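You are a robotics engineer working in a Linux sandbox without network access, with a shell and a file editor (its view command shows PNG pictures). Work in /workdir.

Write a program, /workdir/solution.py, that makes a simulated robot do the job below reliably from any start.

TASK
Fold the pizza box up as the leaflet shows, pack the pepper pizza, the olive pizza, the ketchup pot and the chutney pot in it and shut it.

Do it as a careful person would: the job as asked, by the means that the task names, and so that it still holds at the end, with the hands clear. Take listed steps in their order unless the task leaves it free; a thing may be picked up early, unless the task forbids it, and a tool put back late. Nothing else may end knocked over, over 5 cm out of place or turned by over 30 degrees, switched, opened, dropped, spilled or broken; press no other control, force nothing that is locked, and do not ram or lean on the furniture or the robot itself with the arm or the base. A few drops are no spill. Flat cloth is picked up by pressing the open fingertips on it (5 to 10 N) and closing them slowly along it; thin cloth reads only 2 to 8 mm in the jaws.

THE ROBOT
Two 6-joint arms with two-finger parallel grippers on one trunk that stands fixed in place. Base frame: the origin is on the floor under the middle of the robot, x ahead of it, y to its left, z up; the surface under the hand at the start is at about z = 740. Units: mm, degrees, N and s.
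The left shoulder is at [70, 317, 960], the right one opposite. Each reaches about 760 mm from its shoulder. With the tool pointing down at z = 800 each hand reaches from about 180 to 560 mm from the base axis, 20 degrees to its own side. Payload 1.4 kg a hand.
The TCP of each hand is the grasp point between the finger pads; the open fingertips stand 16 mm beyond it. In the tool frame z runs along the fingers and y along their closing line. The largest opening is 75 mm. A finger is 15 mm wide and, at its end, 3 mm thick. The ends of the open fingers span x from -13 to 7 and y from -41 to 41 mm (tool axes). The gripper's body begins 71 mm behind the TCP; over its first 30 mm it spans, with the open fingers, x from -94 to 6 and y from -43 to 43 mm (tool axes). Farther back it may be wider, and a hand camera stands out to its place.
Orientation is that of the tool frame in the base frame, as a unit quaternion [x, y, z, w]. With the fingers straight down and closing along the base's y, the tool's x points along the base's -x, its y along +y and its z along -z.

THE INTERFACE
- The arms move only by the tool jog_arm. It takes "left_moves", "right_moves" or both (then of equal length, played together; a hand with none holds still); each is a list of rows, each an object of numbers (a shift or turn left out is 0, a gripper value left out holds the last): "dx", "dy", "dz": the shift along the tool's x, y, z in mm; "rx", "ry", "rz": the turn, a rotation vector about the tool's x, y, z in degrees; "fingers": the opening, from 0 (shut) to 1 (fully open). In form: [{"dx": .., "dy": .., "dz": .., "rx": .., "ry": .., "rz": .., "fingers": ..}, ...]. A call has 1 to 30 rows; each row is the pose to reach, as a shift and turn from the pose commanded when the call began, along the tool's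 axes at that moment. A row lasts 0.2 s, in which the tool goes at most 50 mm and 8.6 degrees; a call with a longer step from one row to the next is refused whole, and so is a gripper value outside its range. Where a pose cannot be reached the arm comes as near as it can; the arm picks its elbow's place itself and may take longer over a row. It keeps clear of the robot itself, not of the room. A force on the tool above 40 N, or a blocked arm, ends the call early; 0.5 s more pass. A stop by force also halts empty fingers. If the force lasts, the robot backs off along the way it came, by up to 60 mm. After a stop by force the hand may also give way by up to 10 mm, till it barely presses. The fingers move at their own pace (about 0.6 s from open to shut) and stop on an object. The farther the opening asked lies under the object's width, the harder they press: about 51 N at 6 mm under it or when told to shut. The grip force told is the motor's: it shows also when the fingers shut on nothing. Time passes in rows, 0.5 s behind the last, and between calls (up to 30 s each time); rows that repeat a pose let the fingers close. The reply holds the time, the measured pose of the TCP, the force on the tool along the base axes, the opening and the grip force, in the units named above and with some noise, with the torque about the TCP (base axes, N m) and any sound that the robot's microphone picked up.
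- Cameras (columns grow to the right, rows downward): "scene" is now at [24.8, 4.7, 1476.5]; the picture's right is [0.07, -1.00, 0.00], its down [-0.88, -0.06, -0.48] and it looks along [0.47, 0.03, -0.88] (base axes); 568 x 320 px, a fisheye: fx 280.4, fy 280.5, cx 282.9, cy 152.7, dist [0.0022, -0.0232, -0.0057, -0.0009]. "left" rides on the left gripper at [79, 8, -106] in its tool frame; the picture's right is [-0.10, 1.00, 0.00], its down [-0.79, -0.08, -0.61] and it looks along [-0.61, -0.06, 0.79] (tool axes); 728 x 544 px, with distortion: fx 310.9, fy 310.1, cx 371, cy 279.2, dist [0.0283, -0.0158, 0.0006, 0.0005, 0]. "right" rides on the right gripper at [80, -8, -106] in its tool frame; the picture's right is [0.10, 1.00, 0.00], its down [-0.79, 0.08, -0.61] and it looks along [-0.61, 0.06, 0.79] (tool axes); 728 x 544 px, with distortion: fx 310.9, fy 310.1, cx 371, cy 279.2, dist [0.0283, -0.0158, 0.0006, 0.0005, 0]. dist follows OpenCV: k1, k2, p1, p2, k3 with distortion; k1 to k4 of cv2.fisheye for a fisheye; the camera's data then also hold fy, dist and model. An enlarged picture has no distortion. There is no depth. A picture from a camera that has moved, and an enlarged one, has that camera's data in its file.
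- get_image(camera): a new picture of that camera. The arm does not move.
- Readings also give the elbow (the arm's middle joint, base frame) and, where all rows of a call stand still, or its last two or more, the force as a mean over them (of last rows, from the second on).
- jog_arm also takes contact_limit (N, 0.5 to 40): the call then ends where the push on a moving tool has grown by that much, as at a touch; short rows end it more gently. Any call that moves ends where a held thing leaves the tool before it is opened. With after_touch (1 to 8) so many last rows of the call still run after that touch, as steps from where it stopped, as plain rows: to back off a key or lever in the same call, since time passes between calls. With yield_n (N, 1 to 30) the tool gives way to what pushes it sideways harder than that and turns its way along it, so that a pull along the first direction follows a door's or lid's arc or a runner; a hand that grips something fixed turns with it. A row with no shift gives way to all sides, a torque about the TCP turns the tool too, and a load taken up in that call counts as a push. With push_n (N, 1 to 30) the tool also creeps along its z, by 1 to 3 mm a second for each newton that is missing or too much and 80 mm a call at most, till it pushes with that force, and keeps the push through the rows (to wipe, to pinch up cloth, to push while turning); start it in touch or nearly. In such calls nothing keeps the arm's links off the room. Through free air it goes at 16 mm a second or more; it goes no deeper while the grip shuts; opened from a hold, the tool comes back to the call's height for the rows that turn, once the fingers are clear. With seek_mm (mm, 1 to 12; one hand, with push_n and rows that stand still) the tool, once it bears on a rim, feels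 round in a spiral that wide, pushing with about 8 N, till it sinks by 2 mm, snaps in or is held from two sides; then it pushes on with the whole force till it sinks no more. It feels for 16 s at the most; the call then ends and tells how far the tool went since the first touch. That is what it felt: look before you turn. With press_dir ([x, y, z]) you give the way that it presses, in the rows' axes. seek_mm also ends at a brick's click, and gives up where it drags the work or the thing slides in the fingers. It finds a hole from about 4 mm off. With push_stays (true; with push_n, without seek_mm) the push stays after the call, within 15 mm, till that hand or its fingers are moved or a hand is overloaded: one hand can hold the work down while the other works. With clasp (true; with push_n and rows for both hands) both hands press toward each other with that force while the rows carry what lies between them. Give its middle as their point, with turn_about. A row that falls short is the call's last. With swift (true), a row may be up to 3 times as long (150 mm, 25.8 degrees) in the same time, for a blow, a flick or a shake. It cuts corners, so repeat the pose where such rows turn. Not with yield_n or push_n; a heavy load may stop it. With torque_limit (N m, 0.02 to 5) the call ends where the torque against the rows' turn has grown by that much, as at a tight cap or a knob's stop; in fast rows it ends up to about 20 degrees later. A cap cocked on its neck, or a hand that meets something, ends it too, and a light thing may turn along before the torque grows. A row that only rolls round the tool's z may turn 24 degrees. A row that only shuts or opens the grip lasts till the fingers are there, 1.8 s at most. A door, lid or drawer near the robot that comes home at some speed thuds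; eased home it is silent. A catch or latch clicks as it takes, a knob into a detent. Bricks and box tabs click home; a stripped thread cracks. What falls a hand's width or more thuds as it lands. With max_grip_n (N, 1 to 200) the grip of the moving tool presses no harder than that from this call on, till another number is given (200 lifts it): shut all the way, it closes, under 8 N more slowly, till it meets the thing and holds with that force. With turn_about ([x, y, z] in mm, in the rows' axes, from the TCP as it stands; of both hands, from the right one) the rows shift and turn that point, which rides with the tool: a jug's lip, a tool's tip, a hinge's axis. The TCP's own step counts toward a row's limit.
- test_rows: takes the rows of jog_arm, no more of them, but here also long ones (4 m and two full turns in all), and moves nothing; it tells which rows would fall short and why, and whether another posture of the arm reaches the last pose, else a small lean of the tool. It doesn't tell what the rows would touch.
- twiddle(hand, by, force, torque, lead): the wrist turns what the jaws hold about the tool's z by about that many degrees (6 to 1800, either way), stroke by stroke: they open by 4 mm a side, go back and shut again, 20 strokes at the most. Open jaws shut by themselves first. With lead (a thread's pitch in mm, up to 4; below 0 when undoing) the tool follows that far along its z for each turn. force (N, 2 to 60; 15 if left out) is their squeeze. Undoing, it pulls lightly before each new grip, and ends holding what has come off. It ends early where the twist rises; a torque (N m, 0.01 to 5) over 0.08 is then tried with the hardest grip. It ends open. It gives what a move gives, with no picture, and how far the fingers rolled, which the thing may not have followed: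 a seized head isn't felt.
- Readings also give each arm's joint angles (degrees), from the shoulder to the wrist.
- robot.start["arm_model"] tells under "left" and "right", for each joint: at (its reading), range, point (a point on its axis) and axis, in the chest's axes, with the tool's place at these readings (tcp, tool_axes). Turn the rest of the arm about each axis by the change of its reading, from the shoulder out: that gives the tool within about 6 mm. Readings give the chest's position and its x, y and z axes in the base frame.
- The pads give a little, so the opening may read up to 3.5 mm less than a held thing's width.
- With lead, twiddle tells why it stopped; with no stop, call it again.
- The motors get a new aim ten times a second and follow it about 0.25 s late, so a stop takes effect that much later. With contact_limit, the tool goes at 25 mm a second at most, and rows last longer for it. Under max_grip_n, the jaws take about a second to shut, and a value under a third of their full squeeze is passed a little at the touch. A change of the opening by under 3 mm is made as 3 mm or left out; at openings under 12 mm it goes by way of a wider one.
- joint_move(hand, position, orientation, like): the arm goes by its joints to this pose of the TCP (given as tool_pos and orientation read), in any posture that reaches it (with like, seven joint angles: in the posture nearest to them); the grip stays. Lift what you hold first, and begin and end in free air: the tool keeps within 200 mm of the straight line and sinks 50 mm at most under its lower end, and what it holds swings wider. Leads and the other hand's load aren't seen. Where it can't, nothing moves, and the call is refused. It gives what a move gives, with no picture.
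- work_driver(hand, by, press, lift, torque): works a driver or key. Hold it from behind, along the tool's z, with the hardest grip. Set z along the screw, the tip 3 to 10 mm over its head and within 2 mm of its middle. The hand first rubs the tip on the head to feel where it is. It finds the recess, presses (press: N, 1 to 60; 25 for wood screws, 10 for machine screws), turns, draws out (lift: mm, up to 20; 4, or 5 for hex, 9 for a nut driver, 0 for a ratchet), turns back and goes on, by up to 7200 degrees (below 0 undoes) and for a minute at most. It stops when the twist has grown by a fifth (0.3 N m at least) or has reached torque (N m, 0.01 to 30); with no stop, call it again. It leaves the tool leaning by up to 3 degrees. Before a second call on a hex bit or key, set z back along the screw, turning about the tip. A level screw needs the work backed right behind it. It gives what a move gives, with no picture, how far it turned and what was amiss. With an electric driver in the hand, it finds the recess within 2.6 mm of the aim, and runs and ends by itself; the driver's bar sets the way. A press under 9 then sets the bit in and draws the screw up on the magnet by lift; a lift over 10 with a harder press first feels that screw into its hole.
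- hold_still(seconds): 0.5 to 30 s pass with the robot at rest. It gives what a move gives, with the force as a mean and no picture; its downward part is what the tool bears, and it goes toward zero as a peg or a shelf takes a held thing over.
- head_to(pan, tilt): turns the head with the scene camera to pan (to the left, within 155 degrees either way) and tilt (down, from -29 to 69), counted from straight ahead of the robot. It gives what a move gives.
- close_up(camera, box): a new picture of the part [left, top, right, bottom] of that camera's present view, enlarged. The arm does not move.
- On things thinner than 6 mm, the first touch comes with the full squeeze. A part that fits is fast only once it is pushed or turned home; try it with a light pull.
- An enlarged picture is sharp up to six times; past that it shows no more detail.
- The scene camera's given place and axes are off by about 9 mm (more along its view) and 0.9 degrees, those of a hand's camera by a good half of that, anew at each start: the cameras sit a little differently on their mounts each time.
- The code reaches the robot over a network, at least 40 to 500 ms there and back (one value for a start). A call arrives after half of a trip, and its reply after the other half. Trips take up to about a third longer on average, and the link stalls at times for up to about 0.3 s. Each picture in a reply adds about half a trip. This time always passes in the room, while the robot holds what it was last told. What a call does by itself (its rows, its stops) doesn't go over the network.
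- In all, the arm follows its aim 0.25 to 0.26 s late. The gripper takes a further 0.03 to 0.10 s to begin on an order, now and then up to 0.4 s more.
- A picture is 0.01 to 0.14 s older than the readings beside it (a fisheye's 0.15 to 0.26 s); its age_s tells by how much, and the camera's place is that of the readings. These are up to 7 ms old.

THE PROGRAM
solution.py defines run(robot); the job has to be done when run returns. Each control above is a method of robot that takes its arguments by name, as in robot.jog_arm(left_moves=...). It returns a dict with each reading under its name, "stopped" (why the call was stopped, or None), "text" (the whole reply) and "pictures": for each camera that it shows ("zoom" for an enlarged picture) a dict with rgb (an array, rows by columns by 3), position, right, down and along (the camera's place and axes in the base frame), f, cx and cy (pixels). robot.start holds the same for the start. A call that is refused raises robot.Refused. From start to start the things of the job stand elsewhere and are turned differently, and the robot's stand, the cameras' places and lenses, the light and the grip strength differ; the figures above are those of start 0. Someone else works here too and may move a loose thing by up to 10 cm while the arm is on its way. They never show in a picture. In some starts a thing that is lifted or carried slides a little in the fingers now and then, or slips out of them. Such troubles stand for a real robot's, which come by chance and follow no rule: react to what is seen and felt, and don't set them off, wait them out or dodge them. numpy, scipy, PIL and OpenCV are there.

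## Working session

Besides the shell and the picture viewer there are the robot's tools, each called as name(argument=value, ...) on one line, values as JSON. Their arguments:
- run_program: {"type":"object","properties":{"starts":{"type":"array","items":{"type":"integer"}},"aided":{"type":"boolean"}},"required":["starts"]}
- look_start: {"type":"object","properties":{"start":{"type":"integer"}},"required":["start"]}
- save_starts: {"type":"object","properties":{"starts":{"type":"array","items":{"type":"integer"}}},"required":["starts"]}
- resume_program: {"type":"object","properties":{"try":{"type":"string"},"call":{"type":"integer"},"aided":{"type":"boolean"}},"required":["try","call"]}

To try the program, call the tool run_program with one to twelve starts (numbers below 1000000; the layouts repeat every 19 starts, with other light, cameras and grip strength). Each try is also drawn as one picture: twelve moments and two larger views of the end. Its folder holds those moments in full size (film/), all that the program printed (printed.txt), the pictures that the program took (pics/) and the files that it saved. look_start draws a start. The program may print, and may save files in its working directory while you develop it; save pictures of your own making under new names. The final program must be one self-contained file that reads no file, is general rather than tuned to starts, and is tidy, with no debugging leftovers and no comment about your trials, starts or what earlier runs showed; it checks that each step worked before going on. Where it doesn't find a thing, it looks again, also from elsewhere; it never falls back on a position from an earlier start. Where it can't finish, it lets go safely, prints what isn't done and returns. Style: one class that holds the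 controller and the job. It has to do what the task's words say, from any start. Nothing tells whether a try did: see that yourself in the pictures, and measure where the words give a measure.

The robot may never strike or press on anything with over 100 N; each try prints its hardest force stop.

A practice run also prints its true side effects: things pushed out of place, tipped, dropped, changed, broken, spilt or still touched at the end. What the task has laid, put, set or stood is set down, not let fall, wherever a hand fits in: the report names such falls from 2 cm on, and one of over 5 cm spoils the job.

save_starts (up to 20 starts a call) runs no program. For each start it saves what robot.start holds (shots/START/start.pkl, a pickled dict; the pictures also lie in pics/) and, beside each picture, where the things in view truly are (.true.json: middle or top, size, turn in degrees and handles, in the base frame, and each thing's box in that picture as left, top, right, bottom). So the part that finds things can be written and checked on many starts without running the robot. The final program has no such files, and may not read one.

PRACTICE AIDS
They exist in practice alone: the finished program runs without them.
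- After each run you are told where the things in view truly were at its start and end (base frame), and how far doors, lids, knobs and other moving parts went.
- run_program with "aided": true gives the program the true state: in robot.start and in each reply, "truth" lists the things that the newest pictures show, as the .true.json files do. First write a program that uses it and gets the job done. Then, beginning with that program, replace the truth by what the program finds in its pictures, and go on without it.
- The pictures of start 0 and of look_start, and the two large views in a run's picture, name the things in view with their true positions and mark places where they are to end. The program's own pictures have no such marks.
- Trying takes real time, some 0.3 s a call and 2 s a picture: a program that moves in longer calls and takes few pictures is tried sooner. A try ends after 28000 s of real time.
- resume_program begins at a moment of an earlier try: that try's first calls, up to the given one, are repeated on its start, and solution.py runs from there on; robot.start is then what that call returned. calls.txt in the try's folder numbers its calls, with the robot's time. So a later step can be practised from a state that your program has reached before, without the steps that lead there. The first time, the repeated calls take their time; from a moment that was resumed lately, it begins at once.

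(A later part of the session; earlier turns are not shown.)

```bash
cd /workdir && cat dev/c1.py dev/c5.py dev/base1.py src/x_dev.py tmp/s; diff src_ctx19/i_shut.py src/i_shut.py
```

```text
class F(E):
    SHOTS=True
    def adopt(s):
        for b in ([0,0,284,160],[284,0,568,160],[0,160,284,319],[284,160,568,319],[142,80,426,240]): s.call('close_up',camera='scene',box=b)
        p=s.mapped('pizza box'); s.box=p; s.locked=True; s.home=None
        s.angles.update({'left back ear':88,'right back ear':88,'left wing':97,'right wing':97,'flap':58,'back wall':45,'lid':35},**LOCKED)
        s.angles.update({n:a for n,a in s.tang().items() if n not in LOCKED})
        s.doubts={n:(0 if n in LOCKED else 8) for n in s.angles}
        for n in PLACES: s.things[n]=s.absolute(vec(*PLACES[n],0),s.box)
        if 'serving tray' in s.T: s.things['tray']=s.mapped('serving tray')
        s.undone=['adopt']; s.log('ADOPT',s.final(),{n:s.relative(s.mapped(n),s.box) for n in PLACES if n in s.T})
    def st(s,tag,h,finger=0):
        super().st(tag,h,finger)
        if s.SHOTS and tag.startswith('shut_lid'):
            s.log('other',s.in_box(s.fingertip(h,-finger)),'post',s.in_box(s.fingertip(OTHER[h])),'q',s.joints(h)); s.snap((0,-30,60),50); s.call('get_image',camera=h); s.log('   now',s.state())
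    def shut(s):
        try: super().shut()
        finally: s.n=getattr(s,'n',0)+1
    def steps(s):
        st=super().steps()
        if getattr(s,'n',0)>=MAXN: raise KeyboardInterrupt
        return st
MAXN=1
def run(robot):
    s=F(robot); s.restore(BLOB); s.get_ready=s.adopt
    try: s.do_job()
    except KeyboardInterrupt: pass
    except Exception:
        import traceback; s.log('CRASH',traceback.format_exc()); print('CRASH')
    s.log('END',s.undone[:1],s.final())
class F(E):
    SHOTS=True
    def slide(s,goal): pass
    def adopt(s):
        for b in ([0,0,284,160],[284,0,568,160],[0,160,284,319],[284,160,568,319],[142,80,426,240]): s.call('close_up',camera='scene',box=b)
        p=s.mapped('pizza box'); s.box=p; s.locked=True; s.home=None
        s.angles.update({'left back ear':88,'right back ear':88,'left wing':97,'right wing':97,'flap':58,'back wall':45,'lid':35},**LOCKED)
        s.angles.update({n:a for n,a in s.tang().items() if n not in LOCKED})
        s.doubts={n:(0 if n in LOCKED else 8) for n in s.angles}
        for n in PLACES: s.things[n]=s.absolute(vec(*PLACES[n],0),s.box)
        if 'serving tray' in s.T: s.things['tray']=s.mapped('serving tray')
        s.undone=['adopt']; s.log('ADOPT',s.final(),{n:s.relative(s.mapped(n),s.box) for n in PLACES if n in s.T})
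    def st(s,tag,h,finger=0):
        super().st(tag,h,finger)
        if s.SHOTS and tag.startswith('shut_lid'):
            s.log('other',s.in_box(s.fingertip(h,-finger)),'post',s.in_box(s.fingertip(OTHER[h])),'q',s.joints(h)); s.snap((0,-30,60),50); s.call('get_image',camera=h); s.log('   now',s.state())
    def shut(s):
        try: super().shut()
        finally: s.n=getattr(s,'n',0)+1
    def steps(s):
        st=super().steps()
        if getattr(s,'n',0)>=MAXN: raise KeyboardInterrupt
        return st
MAXN=1
def run(robot):
    s=F(robot); s.restore(BLOB); s.get_ready=lambda:None; s.n=0
    s.angles.update({'left back ear':86,'left wing':100,'right wing':92}); s.doubts={n:(0 if n in LOCKED else 5) for n in s.angles}
    try: s.do_job()
    except KeyboardInterrupt: pass
    except Exception:
        import traceback; s.log('CRASH',traceback.format_exc()); print('CRASH')
    s.call('hold_still',seconds=30); s.snap((0,0,50),50); s.snap((0,100,50),30); s.log('END',s.undone[:1],s.final())
class E(Dev):
    """aided runs log the truth beside what the program sees (USE=2), or let it stand in (USE=0); views are recorded"""
    USE=2; zero=None; last='ready'
    def fake(s): return type(s.robot).__name__=='Fake'
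    def aided(s): return 'pizza box' in s.T
    def note(s,tag,*a):
        def f(x):
            if isinstance(x,dict): return x['hand'][0]+str({k:(np.round(v,1).tolist() if k=='spot' else v) for k,v in x.items() if k in('flip','lean','x','most','askew','back','spot','side')})
            return np.round(x,2) if x is not None else ''
        s.log(tag,s.undone[0],*map(f,a),'box',s.box,'cpu',round(time.process_time()))
    def arrange(s,*a):
        r=super().arrange(*a); s.note('plan',*r); return r
    def slide(s,goal): s.note('slide',goal); super().slide(goal)
    def draw_tray(s,goal): s.note('tray',goal); super().draw_tray(goal)
    def carry(s,n,way,goal):
        s.note('plan',way); r=super().carry(n,way,goal); s.log('KEPT' if r else 'LOST',n); return r
    def steps(s): s.checkpoint(''); return super().steps()
    def checkpoint(s,what):
        what=s.undone[0]; s.log('LOOKED',what,s.final(),'SEEN',' '.join(f"{ab(n)}{a:.0f}" for n,a in s.angles.items() if abs(a)>3)); s.save(str(s.calls)+'_'+what.replace(' ','_'))
    def let_go(s):
        import sys; s.log('TROUBLE',repr(sys.exc_info()[1])); super().let_go()
    def mapped(s,n):
        t=s.T[n]; z=s.zero or (s.box,s.box); p=s.absolute(s.relative(vec(*t['centre'][:2],t['yaw']),z[0]),z[1]); return p
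    def calibrate(s):
        super().calibrate()
        if s.aided(): s.zero=(s.tbox(),s.box.copy())
        s.log('calibrated',s.box-s.tbox())
    def view_of(s,camera,raw):
        v=super().view_of(camera,raw); v['call']=s.calls; return v
    def record(s,kind,view,**k):
        if s.fake(): return
        s.recs=getattr(s,'recs',0)+1
        st={a:getattr(s,a) for a in('box','angles','doubts','things','obstacles','table','palette','opening','offsets','mounts','locked')}
        png=cv2.imencode('.png',view['rgb'])[1]
        pickle.dump(dict(kind=kind,undone=s.undone[0],view={a:b for a,b in view.items() if a!='rgb'},png=png,state=st,q={h:s.joints(h) for h in HANDS},fresh=s.fresh,
            tbox=s.mapped('pizza box') if s.aided() else s.box,tang=s.tang(),tthings={n:s.mapped(n) for n in list(PLACES)+['serving tray'] if n in s.T},**k),open(f'rec_{s.calls:04d}_{s.recs:03d}.pkl','wb'))
    def fit_box(s,view,doubts,doubt=11.):
        if s.fake(): return np.r_[s.box[:3],0],dict(s.angles),90
        if view.get('recorded') is None: s.record('box',view,doubt=doubt); view['recorded']=s.recs
        q,B,sc=super().fit_box(view,doubts,doubt)
        if not s.aided(): s.log('fit',view['recorded'],view['camera'],doubt,q-np.r_[s.box,0],{ab(n):round(B[n]) for n in B if doubts[n]>3},round(sc)); return q,B,sc
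        p=s.mapped('pizza box'); p[2]=s.box[2]+(p[2]-s.box[2]+180)%360-180
        A={**s.angles,**{n:a for n,a in s.tang().items() if n in s.fresh}}
        bad={ab(n):(round(A[n]),round(B[n])) for n in A if n in s.fresh and doubts[n]>3 and abs(A[n]-B[n])>9}
        miss=bad or (abs(q[:3]-p)>[10,10,4]).any(); s.log('MISS' if miss else 'fit',view['recorded'],view['camera'],doubt,q-np.r_[p,0],{ab(n):round(B[n]-A[n]) for n in A if doubts[n]>3},bad,round(sc))
        return (np.r_[p,0],A,90) if s.USE==0 else (q,B,sc)
    def find_thing(s,view,n,*a):
        p,sc=super().find_thing(view,n,*a)
        if view.get('recorded') is None: s.record('thing',view,name=n,args=a); view['recorded']=s.recs
        if sc>.2: s.log('thing',view['recorded'],view['camera'],n,round(float(sc),2),(p-s.mapped(n))[:2] if n in s.T else p)
        return p,sc
    def find_tray(s,view,*a):
        p,sc=super().find_tray(view,*a); s.log('tray seen',view['camera'],round(float(sc),2),(p-s.mapped('serving tray'))[:2] if 'serving tray' in s.T and s.zero else p); return p,sc
    def sight(s,h,n): return s.things[n] if s.fake() else super().sight(h,n)
    def look_at_things(s):
        if not(s.fake() and len(s.things)>1): super().look_at_things()

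import pickle, time, base64, zlib
np.set_printoptions(precision=1, suppress=True, linewidth=220)
SHORT={'lid flap':'flap','left lid wing':'left wing','right lid wing':'right wing'}
KNOWN={'mean force','time_s','tool_pos','orientation','contact_force','wrist_torque','grip_width','gripper_force','joint angles','elbow','chest position','chest axes','head pan, tilt','stopped','text','pictures','truth','arm_model'}
def ab(n): return ''.join(w[0] for w in n.split()).upper()
class Dev(PizzaBoxJob):
    SNAP=True
    def __init__(s, robot):
        s.T={}; s.calls=0; s.out=open('log.txt','w'); s.rec=[]; s.truth(robot.start); super().__init__(robot)
    def truth(s,r):
        for t in r.get('truth',[]) or []: s.T[t['name']]=t
        s.seen=[t['name'] for t in r.get('truth',[]) or []]; s.when=getattr(s,'when',{}); s.when.update({SHORT.get(n[10:],n[10:]):s.calls for n in s.seen}); s.fresh=[n for n,c in s.when.items() if 0<=s.calls-c<3]
    def call(s,control,**kw):
        r=super().call(control,**kw); s.calls+=1; s.truth(r)
        if r.get('stopped'): s.log('STOPPED',r['stopped'][:70],[(r[h+'_contact_force'],s.in_box(s.fingertip(h))) for h in HANDS if h in r['stopped']] if s.box is not None else '')
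        for k in r:
            if 'joints allow' not in k and k not in KNOWN and k.replace('left_','').replace('right_','') not in KNOWN and control not in('get_image','close_up'): s.log('KEY',control,k,str(r[k])[:150])
        return r
    def log(s,*a): print(f'[{s.calls} {s.reading["time_s"]:.0f}s]',*a,file=s.out,flush=True)
    def tang(s): return {SHORT.get(n[10:],n[10:]):t['now'] for n,t in s.T.items() if 'now' in t and n.startswith('pizza box')}
    def tbox(s): b=s.T.get('pizza box'); return vec(*b['centre'][:2],b['yaw']) if b else s.box
    def state(s): return ' '.join(f"{''.join(w[0] for w in n.split()).upper()}={a:.0f}" for n,a in s.tang().items() if abs(a-s.__dict__.setdefault('shown',{}).get(n,0))>1.5 and not s.shown.__setitem__(n,a))+f" box{s.tbox()}"+(f" tilt{s.T['pizza box']['tilt']}" if s.T.get('pizza box',{}).get('tilt') else '')
    def st(s,tag,h,finger=0):
        fr=s.box_frame()[1]; s.log(tag,h[0],'tip',s.in_box(s.fingertip(h,finger)),'F',s.force(h)@fr,'lag',(s.aimed_joints(h)-s.joints(h))[3:],'w',s.reading[h+'_grip_width'],'g',s.reading[h+'_gripper_force'],s.state())
    def snap(s,P=(0,0,20),n=62):
        if not s.SNAP: return
        u=np.clip(s.project(s.placed(s.overview),s.in_room([P]))[0][0],[n,n],[568-n,320-n]); s.call('close_up',camera='scene',box=[int(x) for x in(u[0]-n,u[1]-n,u[0]+n,u[1]+n)]); s.log('snap')
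    def keep(s):
        s.rec.append((s.calls,s.tbox(),s.tang(),{h:s.joints(h) for h in HANDS},dict(s.opening))); pickle.dump(s.rec,open('rec.pkl','wb'))
    def save(s,tag):
        d={k:v for k,v in s.__dict__.items() if k not in('robot','out','rim','borders','reading','rec','picture','checkpoint','get_ready')}; d['reading']={k:v for k,v in s.reading.items() if k not in('pictures','text','truth','arm_model')}
        pickle.dump(d,open(f'state_{tag}.pkl','wb')); s.log('SAVED',tag,'call',s.calls)
    def restore(s,blob):
        d=pickle.loads(zlib.decompress(base64.b64decode(blob))); s.__dict__.update(d); s.adrift={h:True for h in HANDS}
    def route(s,h,goal,opening):
        t=time.process_time()
        try: return super().route(h,goal,opening)
        finally:
            if time.process_time()-t>1.5: s.log('route cpu',h,round(time.process_time()-t,1),s.clearance(h,np.array([s.aimed_joints(h),goal]),opening),s.aimed_joints(h),goal)
    def move(s,w,*a,**k):
        import sys
        f=sys._getframe(1)
        while f.f_code.co_name in('go','move','fold','push_up','meet_edge'): f=f.f_back
        name=f.f_code.co_name
        try: return super().move(w,*a,**k)
        finally:
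            if name not in('settle','travel','get_ready','bear_down','let_up') and s.box is not None:
                h=list(w)[0]; way=f.f_locals.get('way') or {}; s.st(f'{name}:{f.f_lineno-f.f_code.co_firstlineno}',h,way.get('finger',0))
    def final(s): s.shown={}; return s.state()
    def settle(s,h,goal,*a):
        super().settle(h,goal,*a); e=s.pose(h)[0]-s.chain(h,goal[:6])[0]
        if np.linalg.norm(e)>3: s.log('UNSETTLED',h,e@s.box_frame()[1],'q',s.joints(h),'lack',goal[:6]-s.joints(h),'trim',s.trim[h],'F',s.force(h))
#!/bin/bash
/workdir/tmp/g $1 ${2:-46} ${3:-400} . ${4:-150} | grep -v -e "now box[^=]*$" -e " fit [0-9]* scene" -e touch_down -e "tray seen" | sed 's/post \[.*//; s/ w 7[0-9.]*//' | awk '/ other /{printf " O%s\n", substr($0,index($0,"[")); next} /shut_lid:/{printf "%s", $0; next} {print}'
111a112
>         edge = np.array([self.on_panel('flap', (x, 371.4, 0)) for x in range(-80, 81, 10)])
113c114
<             start = self.on_lid(x, rest, back, 24) + 17 * Y
---
>             start = self.on_lid(x, rest, back, 21) + 17 * vec(0, *cos_sin(max(-back, 0)))
115,117c116,120
<             places = [start + 55 * Z, start, self.on_lid(x, 160, 0, 28), self.on_lid(x, 172, 0, 73), self.on_lid(x, 180, 0, 65)]
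<             options.append(self.option(axes, places, OPEN, -flip, (lean / 35) ** 2 + abs(x) / 60 + (16 - back) / 45 + (back < -40),
<                                        x=x, lean=lean, flip=flip, back=back, alone=2))
---
>             places = [start + 55 * Z, start, self.on_lid(x, 160, 0, 23), self.on_lid(x, 172, 0, 73), self.on_lid(x, 180, 0, 65)]
>             option = self.option(axes, places, OPEN, -flip, (lean / 35) ** 2 + abs(x) / 60 + (16 - back) / 45 + (back < -40),
>                                  x=x, lean=lean, flip=flip, back=back, alone=2)
>             option['cost'] += max(10 - box_distance((edge - option['tcp'][1]) @ axes[1], *PALM).min(), 0) / 10
>             options.append(option)
129,130c132
<         hand, x, flare = way['hand'], way['x'], self.angles['flap']
<         rest = self.angles['back wall'] + self.angles['lid']
---
>         hand, x, rest = way['hand'], way['x'], self.angles['back wall'] + self.angles['lid']
138,139c140,141
<         def tuck(swing, flap, back, force):
<             place = self.on_panel('flap', (x, 329.5 + 28, 0), flap=flap, **self.lid_angles(swing))
---
>         def tuck(swing, flap, reach, back, force):
>             place = self.on_panel('flap', (x, 329.5 + reach, 0), flap=flap, **self.lid_angles(swing))
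146,148c148,151
<         self.settle(hand, lower(rest, way['back'], 24, shift=(0, 17, 45)))
<         self.move({hand: [lower(rest, way['back'], 24, shift=(0, 17, 0))]}, 15)
<         go(lower, (rest, way['back'], 24), (past, leaning, 12), 8, 10)
---
>         behind = 17 * vec(0, *cos_sin(max(-way['back'], 0)))
>         self.settle(hand, lower(rest, way['back'], 21, shift=behind + 45 * Z))
>         self.move({hand: [lower(rest, way['back'], 21, shift=behind)]}, 15)
>         go(lower, (rest, way['back'], 21), (past, leaning, 12), 8, 10)
150c153
<         go(lower, (145, leaning, 17, 1.5), (160, 0, 28, 1.5), 5, 8)
---
>         go(lower, (145, leaning, 17, 1.5), (160, 0, 23, 1.5), 5, 8)
153c156
<         self.expect(10, flap=flare)
---
>         self.expect(16, flap=self.angles['flap'] - 5)
161,165c164,171
<         go(tuck, (161, flare, -1, 0), (162, 85, -3, 5), 5, 6)
<         go(tuck, (162, 85, -3, 5), (163, 106, -5, 10), 5, 6)
<         go(tuck, (163, 106, -5, 10), (168, 104, -7, 10), 4, 5)
<         go(tuck, (168, 104, -7, 10), (172, 104, -13, 9), 4, 5)
<         go(tuck, (172, 104, -13, 9), (171, 80, -10, 0), 4, 6)
---
>         flare = np.clip(self.angles['flap'], 10, 72)
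>         level = 19 - np.degrees(np.arcsin(36 * cos_sin(flare)[1] / OPEN))
>         self.move({hand: [lower(161, level + 7, 22, 1.5), tuck(161, flare, 36, level + 2, 0)]}, 6)
>         go(tuck, (160.5, flare + 4, 36, level - 4, 1), (161, 85, 36, -9, 3.5), 6, 6)
>         go(tuck, (161, 85, 36, -9, 3.5), (163, 101, 33, -7, 5), 4, 6)
>         go(tuck, (163, 101, 33, -7, 5), (168, 100, 30, -6, 5), 4, 5)
>         go(tuck, (168, 100, 30, -6, 5), (172, 100, 28, -10, 5), 4, 5)
>         go(tuck, (172, 100, 28, -10, 5), (171, 80, 28, -9, 0), 4, 6)
```

```bash
cd /workdir && for d in runs/09[0-6]_start* runs/08[5-9]_start*; do f=$d/log.txt; [ -f $f ] || continue; a=$(grep "LOOKED" $f | sed 's/ SEEN.*//' | awk '{w=$4" "$5" "$6; if (match($0,/ F=[-0-9]+/)) v=substr($0,RSTART+3,RLENGTH-3); else v="-"; if ($0 ~ /fold the flap|fold the right wing|raise the back|shut the lid/) printf "%s:%s ", $6, v}'); echo "$(basename $d) $a $(grep END $f | grep -o ' \(BW\|L\|F\)=[-0-9]*' | tr -d '\n')"; done | head -70
```

```text
090_start78 back:56 lid:86   BW=88 L=94 F=86
091_start32 flap:58 right:58 back:59 lid:85   BW=88 L=94 F=85
091_start35 flap:60 right:60 back:58 lid:85   BW=88 L=94 F=85
091_start39 flap:60 right:59 back:60 lid:86   BW=88 L=94 F=86
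091_start46 flap:55 right:55 back:55 lid:86   BW=88 L=93 F=86
091_start49 flap:58 right:57 right:57 right:57 right:57 right:57 right:57 right:57   F=57
091_start56 flap:60 right:60 back:61 lid:86   BW=88 L=94 F=86
091_start60 flap:59 right:59 right:59 back:59 lid:90   BW=89 L=90 F=90
091_start61 flap:59 right:58 back:58 lid:86   BW=88 L=94 F=86
091_start69 flap:57 right:57 back:57 lid:85   BW=88 L=94 F=85
091_start71 flap:57 right:57 back:57 lid:87   BW=88 F=87 L=92
091_start72 flap:59 right:59 back:59 lid:86   BW=88 L=94 F=86
091_start74 flap:36 flap:61 right:61   F=61
092_start49 right:57 right:57 right:57 right:57 right:57 right:57 right:57   F=57
093_start49  
094_start49 right:57 right:57   F=57
095_start49 right:57 right:57   F=57
096_start74   F=61
085_start48 flap:60 right:59 back:60 lid:85   BW=88 L=94 F=85
085_start50 flap:58 right:58 back:58 back:58 back:58 back:58 back:58 back:58 back:58   F=58
085_start53 flap:59 right:59 back:59 back:59 back:59 back:59 back:60 lid:86   BW=88 L=94 F=86
085_start55 flap:58 right:58 back:58 lid:58 lid:85   BW=88 L=94 F=85
085_start58 flap:62 right:61 back:62 lid:86   BW=88 L=94 F=86
085_start62 flap:55 right:55   F=55
085_start65 flap:56 right:55 right:55 right:55 back:64 back:56 lid:86   BW=88 L=94 F=86
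085_start66 flap:57 right:57 back:57 back:57 back:57 back:57 back:57 back:57 lid:87   BW=88 L=93 F=87
085_start68 flap:58 right:58 right:58 back:58 back:58 back:58 back:58 back:58 back:58 back:58   F=58
085_start70 flap:58 right:58 back:58 back:58 lid:53 lid:85   BW=88 L=94 F=85
085_start73 flap:61 right:61 back:62 lid:85   BW=88 L=94 F=85
085_start75 flap:60 right:59 back:60 lid:85   BW=88 L=94 F=85
086_start76 flap:55 right:55 back:52 lid:86   BW=88 L=94 F=86
086_start78 flap:58 right:58 back:56 lid:58 lid:76 lid:75 lid:77 lid:78 lid:78 lid:78   BW=51 L=62 F=78
086_start79  
086_start80  
086_start81 flap:59 right:59 right:59 right:59 right:58 right:58 back:59 lid:85   BW=88 L=94 F=85
086_start82  
086_start83 flap:61 right:61 back:62 lid:85   BW=88 L=94 F=85
086_start85 flap:55 right:55 right:55 right:55 right:55 right:55 right:55 back:56 lid:88   BW=87 L=92 F=88
086_start87  
086_start88  
086_start90 flap:56 right:56 back:56 lid:85   BW=88 F=85 L=94
086_start91  
087_start82  
088_start78 back:56 lid:58 lid:58 lid:85   BW=88 L=94 F=85
089_start78  
```

```bash
cd /workdir && cat src/f_straddle.py | sed -n 1,110p; cat src/d_plan.py | sed -n 1,60p
```

```text
    # ---------------------------------------------------------------- folding a panel with one hand

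    def straddle_options(self, name):
        """Ways to fold a panel with one hand: one finger pins its parent down, the other takes its edge."""
        hinge, push, width, shifts = self.crease_of(name)
        options = []
        for shift, lean, flip in itertools.product(shifts, (-26, -13, 0, 13), (1, -1)):
            middle = hinge + shift * np.cross(push, Z)
            near, far = middle + (OPEN - 6 - width) * push, middle + (width + 6) * push
            axes = [self.tool_axes(push, -tilt, lean, flip) for tilt in (0, 0, 20, TILT + 3, TILT)]
            options.append(self.option(axes, [near + 65 * Z, near, near, near, far], OPEN, flip, (lean / 25) ** 2,
                                       foot=middle + 15 * push, hinge=middle, push=push, width=width, lean=lean, flip=flip))
        family = [other for other in self.angles if name in (other, PANELS[other][0])]
        return self.clear_of_card(options, self.angles, family + [other for other in PANELS if self.lies_flat(other, self.angles)]) or options

    @staticmethod
    def crease_of(name):
        """A flat panel's crease, the way from its edge to the crease, its width and places along it."""
        if name == 'flap':
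            return vec(0, 329.5, CARD / 2), -Y, 41.9, (-45, 0, 45)
        sign = SIDES[name.split()[0]]
        if name.endswith('wing'):
            return vec(sign * 97.1, 252, CARD / 2), -sign * X, 42.2, (-32, 0, 32)
        return vec(sign * 101.6, 0, CARD / 2), -sign * X, 49.9, (-60, -30, 0, 30, 60)

    def span(self, width, foothold, depth, angle):
        """The tool's tilt and opening at which the outer finger holds a panel at this angle, its edge so deep in the jaws."""
        c, s = cos_sin(angle)
        ahead, up = foothold + width * c + CARD / 2 * s, width * s - CARD / 2 * c - CARD / 2
        tilt = min(np.degrees(np.arctan2(up, ahead) - np.arcsin(min(depth / np.hypot(ahead, up), 1))), TILT)
        if angle - tilt < 90 and angle < 90 + TILT:
            return tilt, np.dot((ahead, up), cos_sin(tilt))
        radius = min(foothold * cos_sin(TILT)[1] + CARD, width - 12)
        ahead, up = foothold + radius * c + CARD / 2 * s, radius * s - CARD / 2 * c - CARD / 2
        return np.degrees(np.arctan2(up, ahead)), np.hypot(ahead, up)

    def straddle(self, way, angle, goal, dip, firmer):
        """One stroke that bends a panel on from this angle; at a flat one the outer finger dips by some degrees.
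        It presses and squeezes so many newtons firmer than usual. Gives the angle that it should have reached."""
        hand, flip, push, width = way['hand'], way['flip'], way['push'], way['width']
        frame = self.box_frame(way['frame'])[1]
        c, s = cos_sin(angle)
        for foothold in np.arange(width + 7, 0, -0.5):
            depth = min(width * s, max(width - foothold * cos_sin(TILT)[1], 12))
            if self.span(width, foothold, depth, angle)[1] < OPEN - 6:
                break
        foot = way['hinge'] + foothold * push + (CARD / 2 + 6 * abs(cos_sin(way['lean'])[1])) * Z

        def pose(place, tilt, opening, press, lift, asked):
            axes = self.tool_axes(push, -tilt, way['lean'], flip)
            row = self.stroke(way, place, -(press + firmer * press / 24) * Z, opening, axes)
            q = self.stroke(way, place, opening=opening, axes=axes)[:6]
            row[:6] += self.spring(hand, q, vec(0, -flip * opening / 2, TIP), frame @ axes @ (-lift * Z))
            return np.r_[row[:6], asked]

        tilt, opening = self.span(width, foothold, depth, angle)
        dip *= angle < 6
        self.settle(hand, pose(foot + 8 * Z, tilt, OPEN, 0, 0, OPEN))
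        self.move({hand: [pose(foot - 3 * Z, tilt, OPEN, 0, 0, OPEN)]}, 4)
        foot = self.felt(way)
        trim = self.trim[hand]
        self.move({hand: [pose(foot, tilt - dip, OPEN, press, 0, OPEN) for press in (10, 22)]}, 6)
        self.bear_down(hand, pose(foot, tilt - dip, OPEN, 22, 0, OPEN), flip, 22 + firmer)
        squeeze = np.interp(angle, [6, 20], [20, 12])
        self.move({hand: [pose(foot, tilt - dip, opening, 24, 0, opening - 10 - firmer / 2)]}, 6, rest=3, max_grip_n=squeeze + firmer)
        slack = self.reading[hand + '_grip_width'] - opening
        reached, steep, held = angle, 0.0, True
        limit = min(goal, 154 if foothold > 35 and angle > 45 else 140)
        while reached < limit and held:
            rows = []
            for _ in range(4 if reached < 8 else 3):
                reached = min(reached + 4 + reached / 30, limit)
                tilt, opening = self.span(width, foothold, depth, reached)
                steep = np.clip((reached - tilt - 25) / 25, 0, 1)
                opening += slack * (1 - steep)
                asked = opening - 8 + 6.5 * steep - firmer / 2 * (reached < 40)
                rows.append(pose(foot, tilt - dip * max(0.6 - reached / 60, 0), opening, 24, (3 - firmer / 3) * (1 - steep), asked))
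                if np.dot((foothold, 0) + width * vec(*cos_sin(reached)), cos_sin(tilt)) < 2:
                    limit = reached
                if reached == limit:
                    break
            held = self.move({hand: rows}, 6, holding=steep < 0.9, max_grip_n=(squeeze if reached < 25 else 12) + firmer + 5 * steep)
            held &= self.reading[hand + '_grip_width'] < opening + 4.5 and (depth > 10 or self.reading[hand + '_gripper_force'] > 1.5)
            lacking = np.clip(self.force(hand)[2], 20 + firmer, 26 + firmer / 2) - self.force(hand)[2]
            self.trim[hand] = self.trim[hand] + self.spring(hand, rows[-1][:6], TIP * Z, -np.clip(lacking, -6, 6) * Z) * [1, 1, 1, 0, 0, 0]
        radius = np.linalg.norm((foothold, 0) - self.reading[hand + '_grip_width'] * vec(*cos_sin(tilt)))
        if limit > 140 and reached > 135 and foothold > 1.42 * self.reading[hand + '_grip_width']:
            self.trim[hand] = trim
            return self.press_over(way, foot[2], radius, tilt, goal)
        foot, opening, tilt = np.r_[self.felt(way)[:2], foot[2]], self.reading[hand + '_grip_width'], max(tilt, 25 * steep)
        if held or depth > 10:
            stages = (min(opening + 8, OPEN), 20), ((opening + OPEN) / 2, 15), (OPEN, 10)
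            self.move({hand: [pose(foot, tilt, wider, press, 0, wider) for wider, press in stages]}, 8, max_grip_n=200)
            opening = OPEN
        self.trim[hand] = trim
        self.move({hand: [pose(foot + height * Z, tilt, wider, 0, 0, wider) for height, wider in ((8, opening), (25, OPEN))]}, 14, rest=2, max_grip_n=200)
        return reached

    def swing_place(self, way, angle, out=0.0):
        """Where the fingertip that swings a side is at this angle: under its edge at first, later on its outer face."""
        def along(angle):
            c, s = cos_sin(angle)
            return s * Z - c * way['push']

        depth = np.interp(angle, [30, 55, 110, 135], [10, 14, 14, 10])
        place = way['hinge'] + 50 * along(angle) - depth * along(max(angle, 90 - way['back'])) + CARD / 2 * along(angle - 90) - out * way['push']
        return np.r_[place[:2], max(place[2], 2) + 6 * abs(cos_sin(way['lean'])[1])]

    def swing_options(self, name):

    # ---------------------------------------------------------------- choosing hands and postures

    @staticmethod
    def tool_axes(push, back=0.0, lean=0.0, flip=1):
        """Fingers down and closing along the way of the push; leaning back from that way, and sideways."""
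        upright = np.stack([np.cross(flip * push, -Z), flip * push, -Z], 1)
        return turn(back * np.cross(push, Z)) @ upright @ about(1, lean)

    @staticmethod
    def option(axes, places, opening, finger=0, cost=0.0, **more):
        """One way to do a step: the places that a fingertip passes in the box frame, with the tool's axes."""
        places = np.array(places, float)
        axes = np.broadcast_to(axes, (len(places), 3, 3))
        return dict(axes=axes, tcp=places - axes @ vec(0, finger * opening / 2, TIP), opening=opening,
                    finger=finger, cost=cost, **more)

    def clear_of_card(self, options, angles, skip, wanted=8.0):
        """The options in which the hand keeps off the panels that it isn't meant to touch."""
        balls = self.hand_balls(options[0]['opening'])
        middles = np.array([o['tcp'][:, None] + balls[:, :3] @ o['axes'].transpose(0, 2, 1) for o in options])
        distance = (self.card_distance(middles, angles, skip) - balls[:, 3]).min((1, 2))
        return [dict(o, cost=o['cost'] + max(wanted - d, 0) / wanted) for o, d in zip(options, distance) if d > 0]

    @staticmethod
    def tightness(room, least, ample):
        """The cost of having little room."""
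        return np.where(room > least, 5 * np.maximum((ample - room) / (ample - least), 0) ** 3, np.inf)

    def postures(self, hand, options, boxes):
        """The joint angles at each stage of each option, with the box at each of these places."""
        origin, frame = self.box_frame(boxes)
        frame = frame[:, None, None]
        tcp = origin[:, None, None] + apply(frame, [o['tcp'] for o in options])
        return self.solve(hand, tcp, frame @ np.array([o['axes'] for o in options]))

    def rate(self, hand, options, boxes, avoid=None):
        """The cost of each option for a hand, with the box at each of these places."""
        if len(boxes) > 1 and len(boxes) * len(options) * len(options[0]['tcp']) > 8000:
            return np.concatenate([self.rate(hand, options, half, avoid) for half in np.array_split(boxes, 2)])
        q = self.postures(hand, options, boxes)
        margin = self.joint_margin(hand, q).min(-1)
        usable = (margin > 1) & (abs(np.diff(q[..., 5])).max(-1, initial=0) < 150)
        middles, radii = self.arm_balls(hand, q[usable], options[0]['opening'])
        room = np.full(margin.shape, -1.0)
        avoid = self.loose_things() if avoid is None else avoid
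        near = self.things_distance(middles, [name for name in self.things if name not in avoid]) + 8
        guarded = box_distance(self.arm_balls(hand, q[usable] - self.offsets[hand], options[0]['opening'])[0], *PLATFORM) - 14
        room[usable] = (np.minimum(self.room_distance(middles), np.minimum(near, guarded)) - radii).min((-1, -2))
        cost = [o['cost'] for o in options] + self.tightness(margin, 1, 15) + self.tightness(room, 4, 26)
        for posture in [posture for arm, posture in self.shunned if arm == hand]:
            cost = cost + np.maximum(1.2 - abs(q - posture).max(-1).min(-1) / 16, 0)
        if 'foot' in options[0]:
            origin, frame = self.box_frame(boxes[:, None])
            feet = origin + apply(frame, [o['foot'] for o in options])
            cost = cost + self.tightness(self.table_room(feet), 6, 25)
        return cost

    def choose(self, works, holds, boxes, fares, hands=HANDS):
        """The cheapest place for the box, with an option for the working hand and one for the other."""
```

```bash
cd /workdir && grep -n "LOOKED\|TROUBLE\|STOPPED" runs/086_start78/log.txt | tail -22 | cut -c1-200; sed -n '/LOOKED raise the back/,$p' runs/086_start78/log.txt | grep "shut_lid" | sed -n 10,45p | cut -c1-170
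```

```text
744:[1392 2754s] LOOKED put the tray back RFE=90 RS=89 FW=90 WT=81 IW=98 RBE=85 LFE=90 LS=89 RW=96 F=57 LBE=84 LW=98 box[ 400. -109.  172.] SEEN FW90 WT84 IW96 F62 RS90 RFE90 RBE84 RW97 LS90 LFE90 LBE
773:[1442 2879s] LOOKED raise the back wall RFE=90 RS=89 FW=90 WT=81 IW=98 RBE=86 BW=44 LFE=90 LS=89 RW=96 L=31 F=56 LBE=86 LW=98 box[ 403. -117.  172.] SEEN FW90 WT84 IW96 BW43 L32 F58 RS90 RFE90 RBE
790:[1456 2916s] TROUBLE Trouble('the box is not as it was')
794:[1461 2930s] LOOKED shut the lid RFE=90 RS=89 FW=90 WT=81 IW=98 RBE=86 BW=75 LFE=90 LS=90 RW=96 L=32 F=58 LBE=88 LW=97 box[416. -86. 170.] SEEN FW90 WT84 IW96 BW42 L34 F59 RS90 RFE90 RBE84 RW96 LS
826:[1502 3031s] STOPPED stopped in row 4 (left hand): the arm was blocked (hand on something o [([-2.7, 0.5, 13.0], array([ -8.5, -11.2,  98.8]))]
829:[1502 3031s] TROUBLE Trouble('the arm was stopped: stopped in row 4 (left hand): the arm was blocked (hand on something outside); the commanded pose is now the measured one')
842:[1513 3056s] LOOKED shut the lid RFE=90 RS=89 FW=90 WT=81 IW=98 RBE=88 BW=60 LFE=90 LS=90 RW=96 L=48 F=76 LBE=88 LW=97 box[ 375.  -24. -156.] SEEN FW90 WT84 IW96 BW56 L38 F77 RS90 RFE90 RBE84 RW95
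905:[1557 3154s] STOPPED stopped in row 6 (left hand): the force on the tool passed its limit a [([-8.9, 8.5, 13.7], array([ -4.7,   9.4, 101.7]))]
908:[1557 3154s] TROUBLE Trouble('the arm was stopped: stopped in row 6 (left hand): the force on the tool passed its limit at 44 N (the readings are from after the stop); the commanded pose is now th
920:[1567 3176s] LOOKED shut the lid RFE=90 RS=90 FW=90 WT=81 IW=98 RBE=88 BW=55 LFE=90 LS=90 RW=92 L=47 F=75 LBE=88 LW=94 box[ 346.   -2. -142.] SEEN FW90 WT84 IW96 BW56 L39 F77 RS90 RFE90 RBE84 RW93
1001:[1623 3289s] STOPPED stopped in row 8 (left hand): the arm was blocked (hand on something o [([-0.2, 2.8, 14.0], array([  1. , -11.1,  94.4]))]
1004:[1623 3289s] TROUBLE Trouble('the arm was stopped: stopped in row 8 (left hand): the arm was blocked (hand on something outside); the commanded pose is now the measured one')
1020:[1635 3315s] LOOKED shut the lid RFE=90 RS=90 FW=90 WT=81 IW=98 RBE=88 BW=63 LFE=90 LS=90 RW=92 L=50 F=77 LBE=88 LW=96 box[ 367.  -77. -126.] SEEN FW90 WT84 IW96 BW53 L39 F78 RS90 RFE90 RBE85 RW9
1098:[1688 3426s] STOPPED stopped in row 4 (left hand): the arm was blocked (hand on something o [([2.9, -2.9, 9.4], array([-5.1, -5.3, 94.5]))]
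1101:[1688 3426s] TROUBLE Trouble('the arm was stopped: stopped in row 4 (left hand): the arm was blocked (hand on something outside); the commanded pose is now the measured one')
1115:[1699 3450s] LOOKED shut the lid RFE=90 RS=90 FW=90 WT=81 IW=98 RBE=88 BW=58 LFE=90 LS=90 RW=90 L=48 F=78 LBE=88 LW=92 box[ 364.  -30. -161.] SEEN FW90 WT84 IW96 BW53 L41 F80 RS90 RFE90 RBE85 RW9
1172:[1736 3524s] STOPPED stopped in row 4 (left hand): the arm was blocked (hand on something o [([-1.8, -1.0, 6.9], array([ -9.4, -19.5,  97.9]))]
1175:[1736 3524s] TROUBLE Trouble('the arm was stopped: stopped in row 4 (left hand): the arm was blocked (hand on something outside); the commanded pose is now the measured one')
1188:[1747 3548s] LOOKED shut the lid RFE=90 RS=91 FW=90 WT=81 IW=98 RBE=88 BW=57 LFE=90 LS=91 RW=91 L=49 F=78 LBE=88 LW=91 box[ 366.   -1. -158.] SEEN FW90 WT84 IW96 BW58 L38 F79 RS90 RFE90 RBE85 RW9
1244:[1782 3643s] TROUBLE Trouble('the box is not as it was')
1258:[1790 3658s] TROUBLE Trouble('the arm was stopped: left hand out of reach, approached as far as the arm can: row 2 (row 2: joint 4 at its end (1 is at the shoulder); short by 17.0 mm and 2.0 degr
1271:[1798 3667s] LOOKED shut the lid RFE=90 RS=89 FW=90 WT=81 IW=98 RBE=86 BW=51 LFE=90 LS=90 RW=103 L=62 F=78 LBE=87 LW=103 box[ 451.    9. -178.] SEEN FW90 WT84 IW96 BW48 L53 F81 RS90 RFE90 RBE84 R
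```

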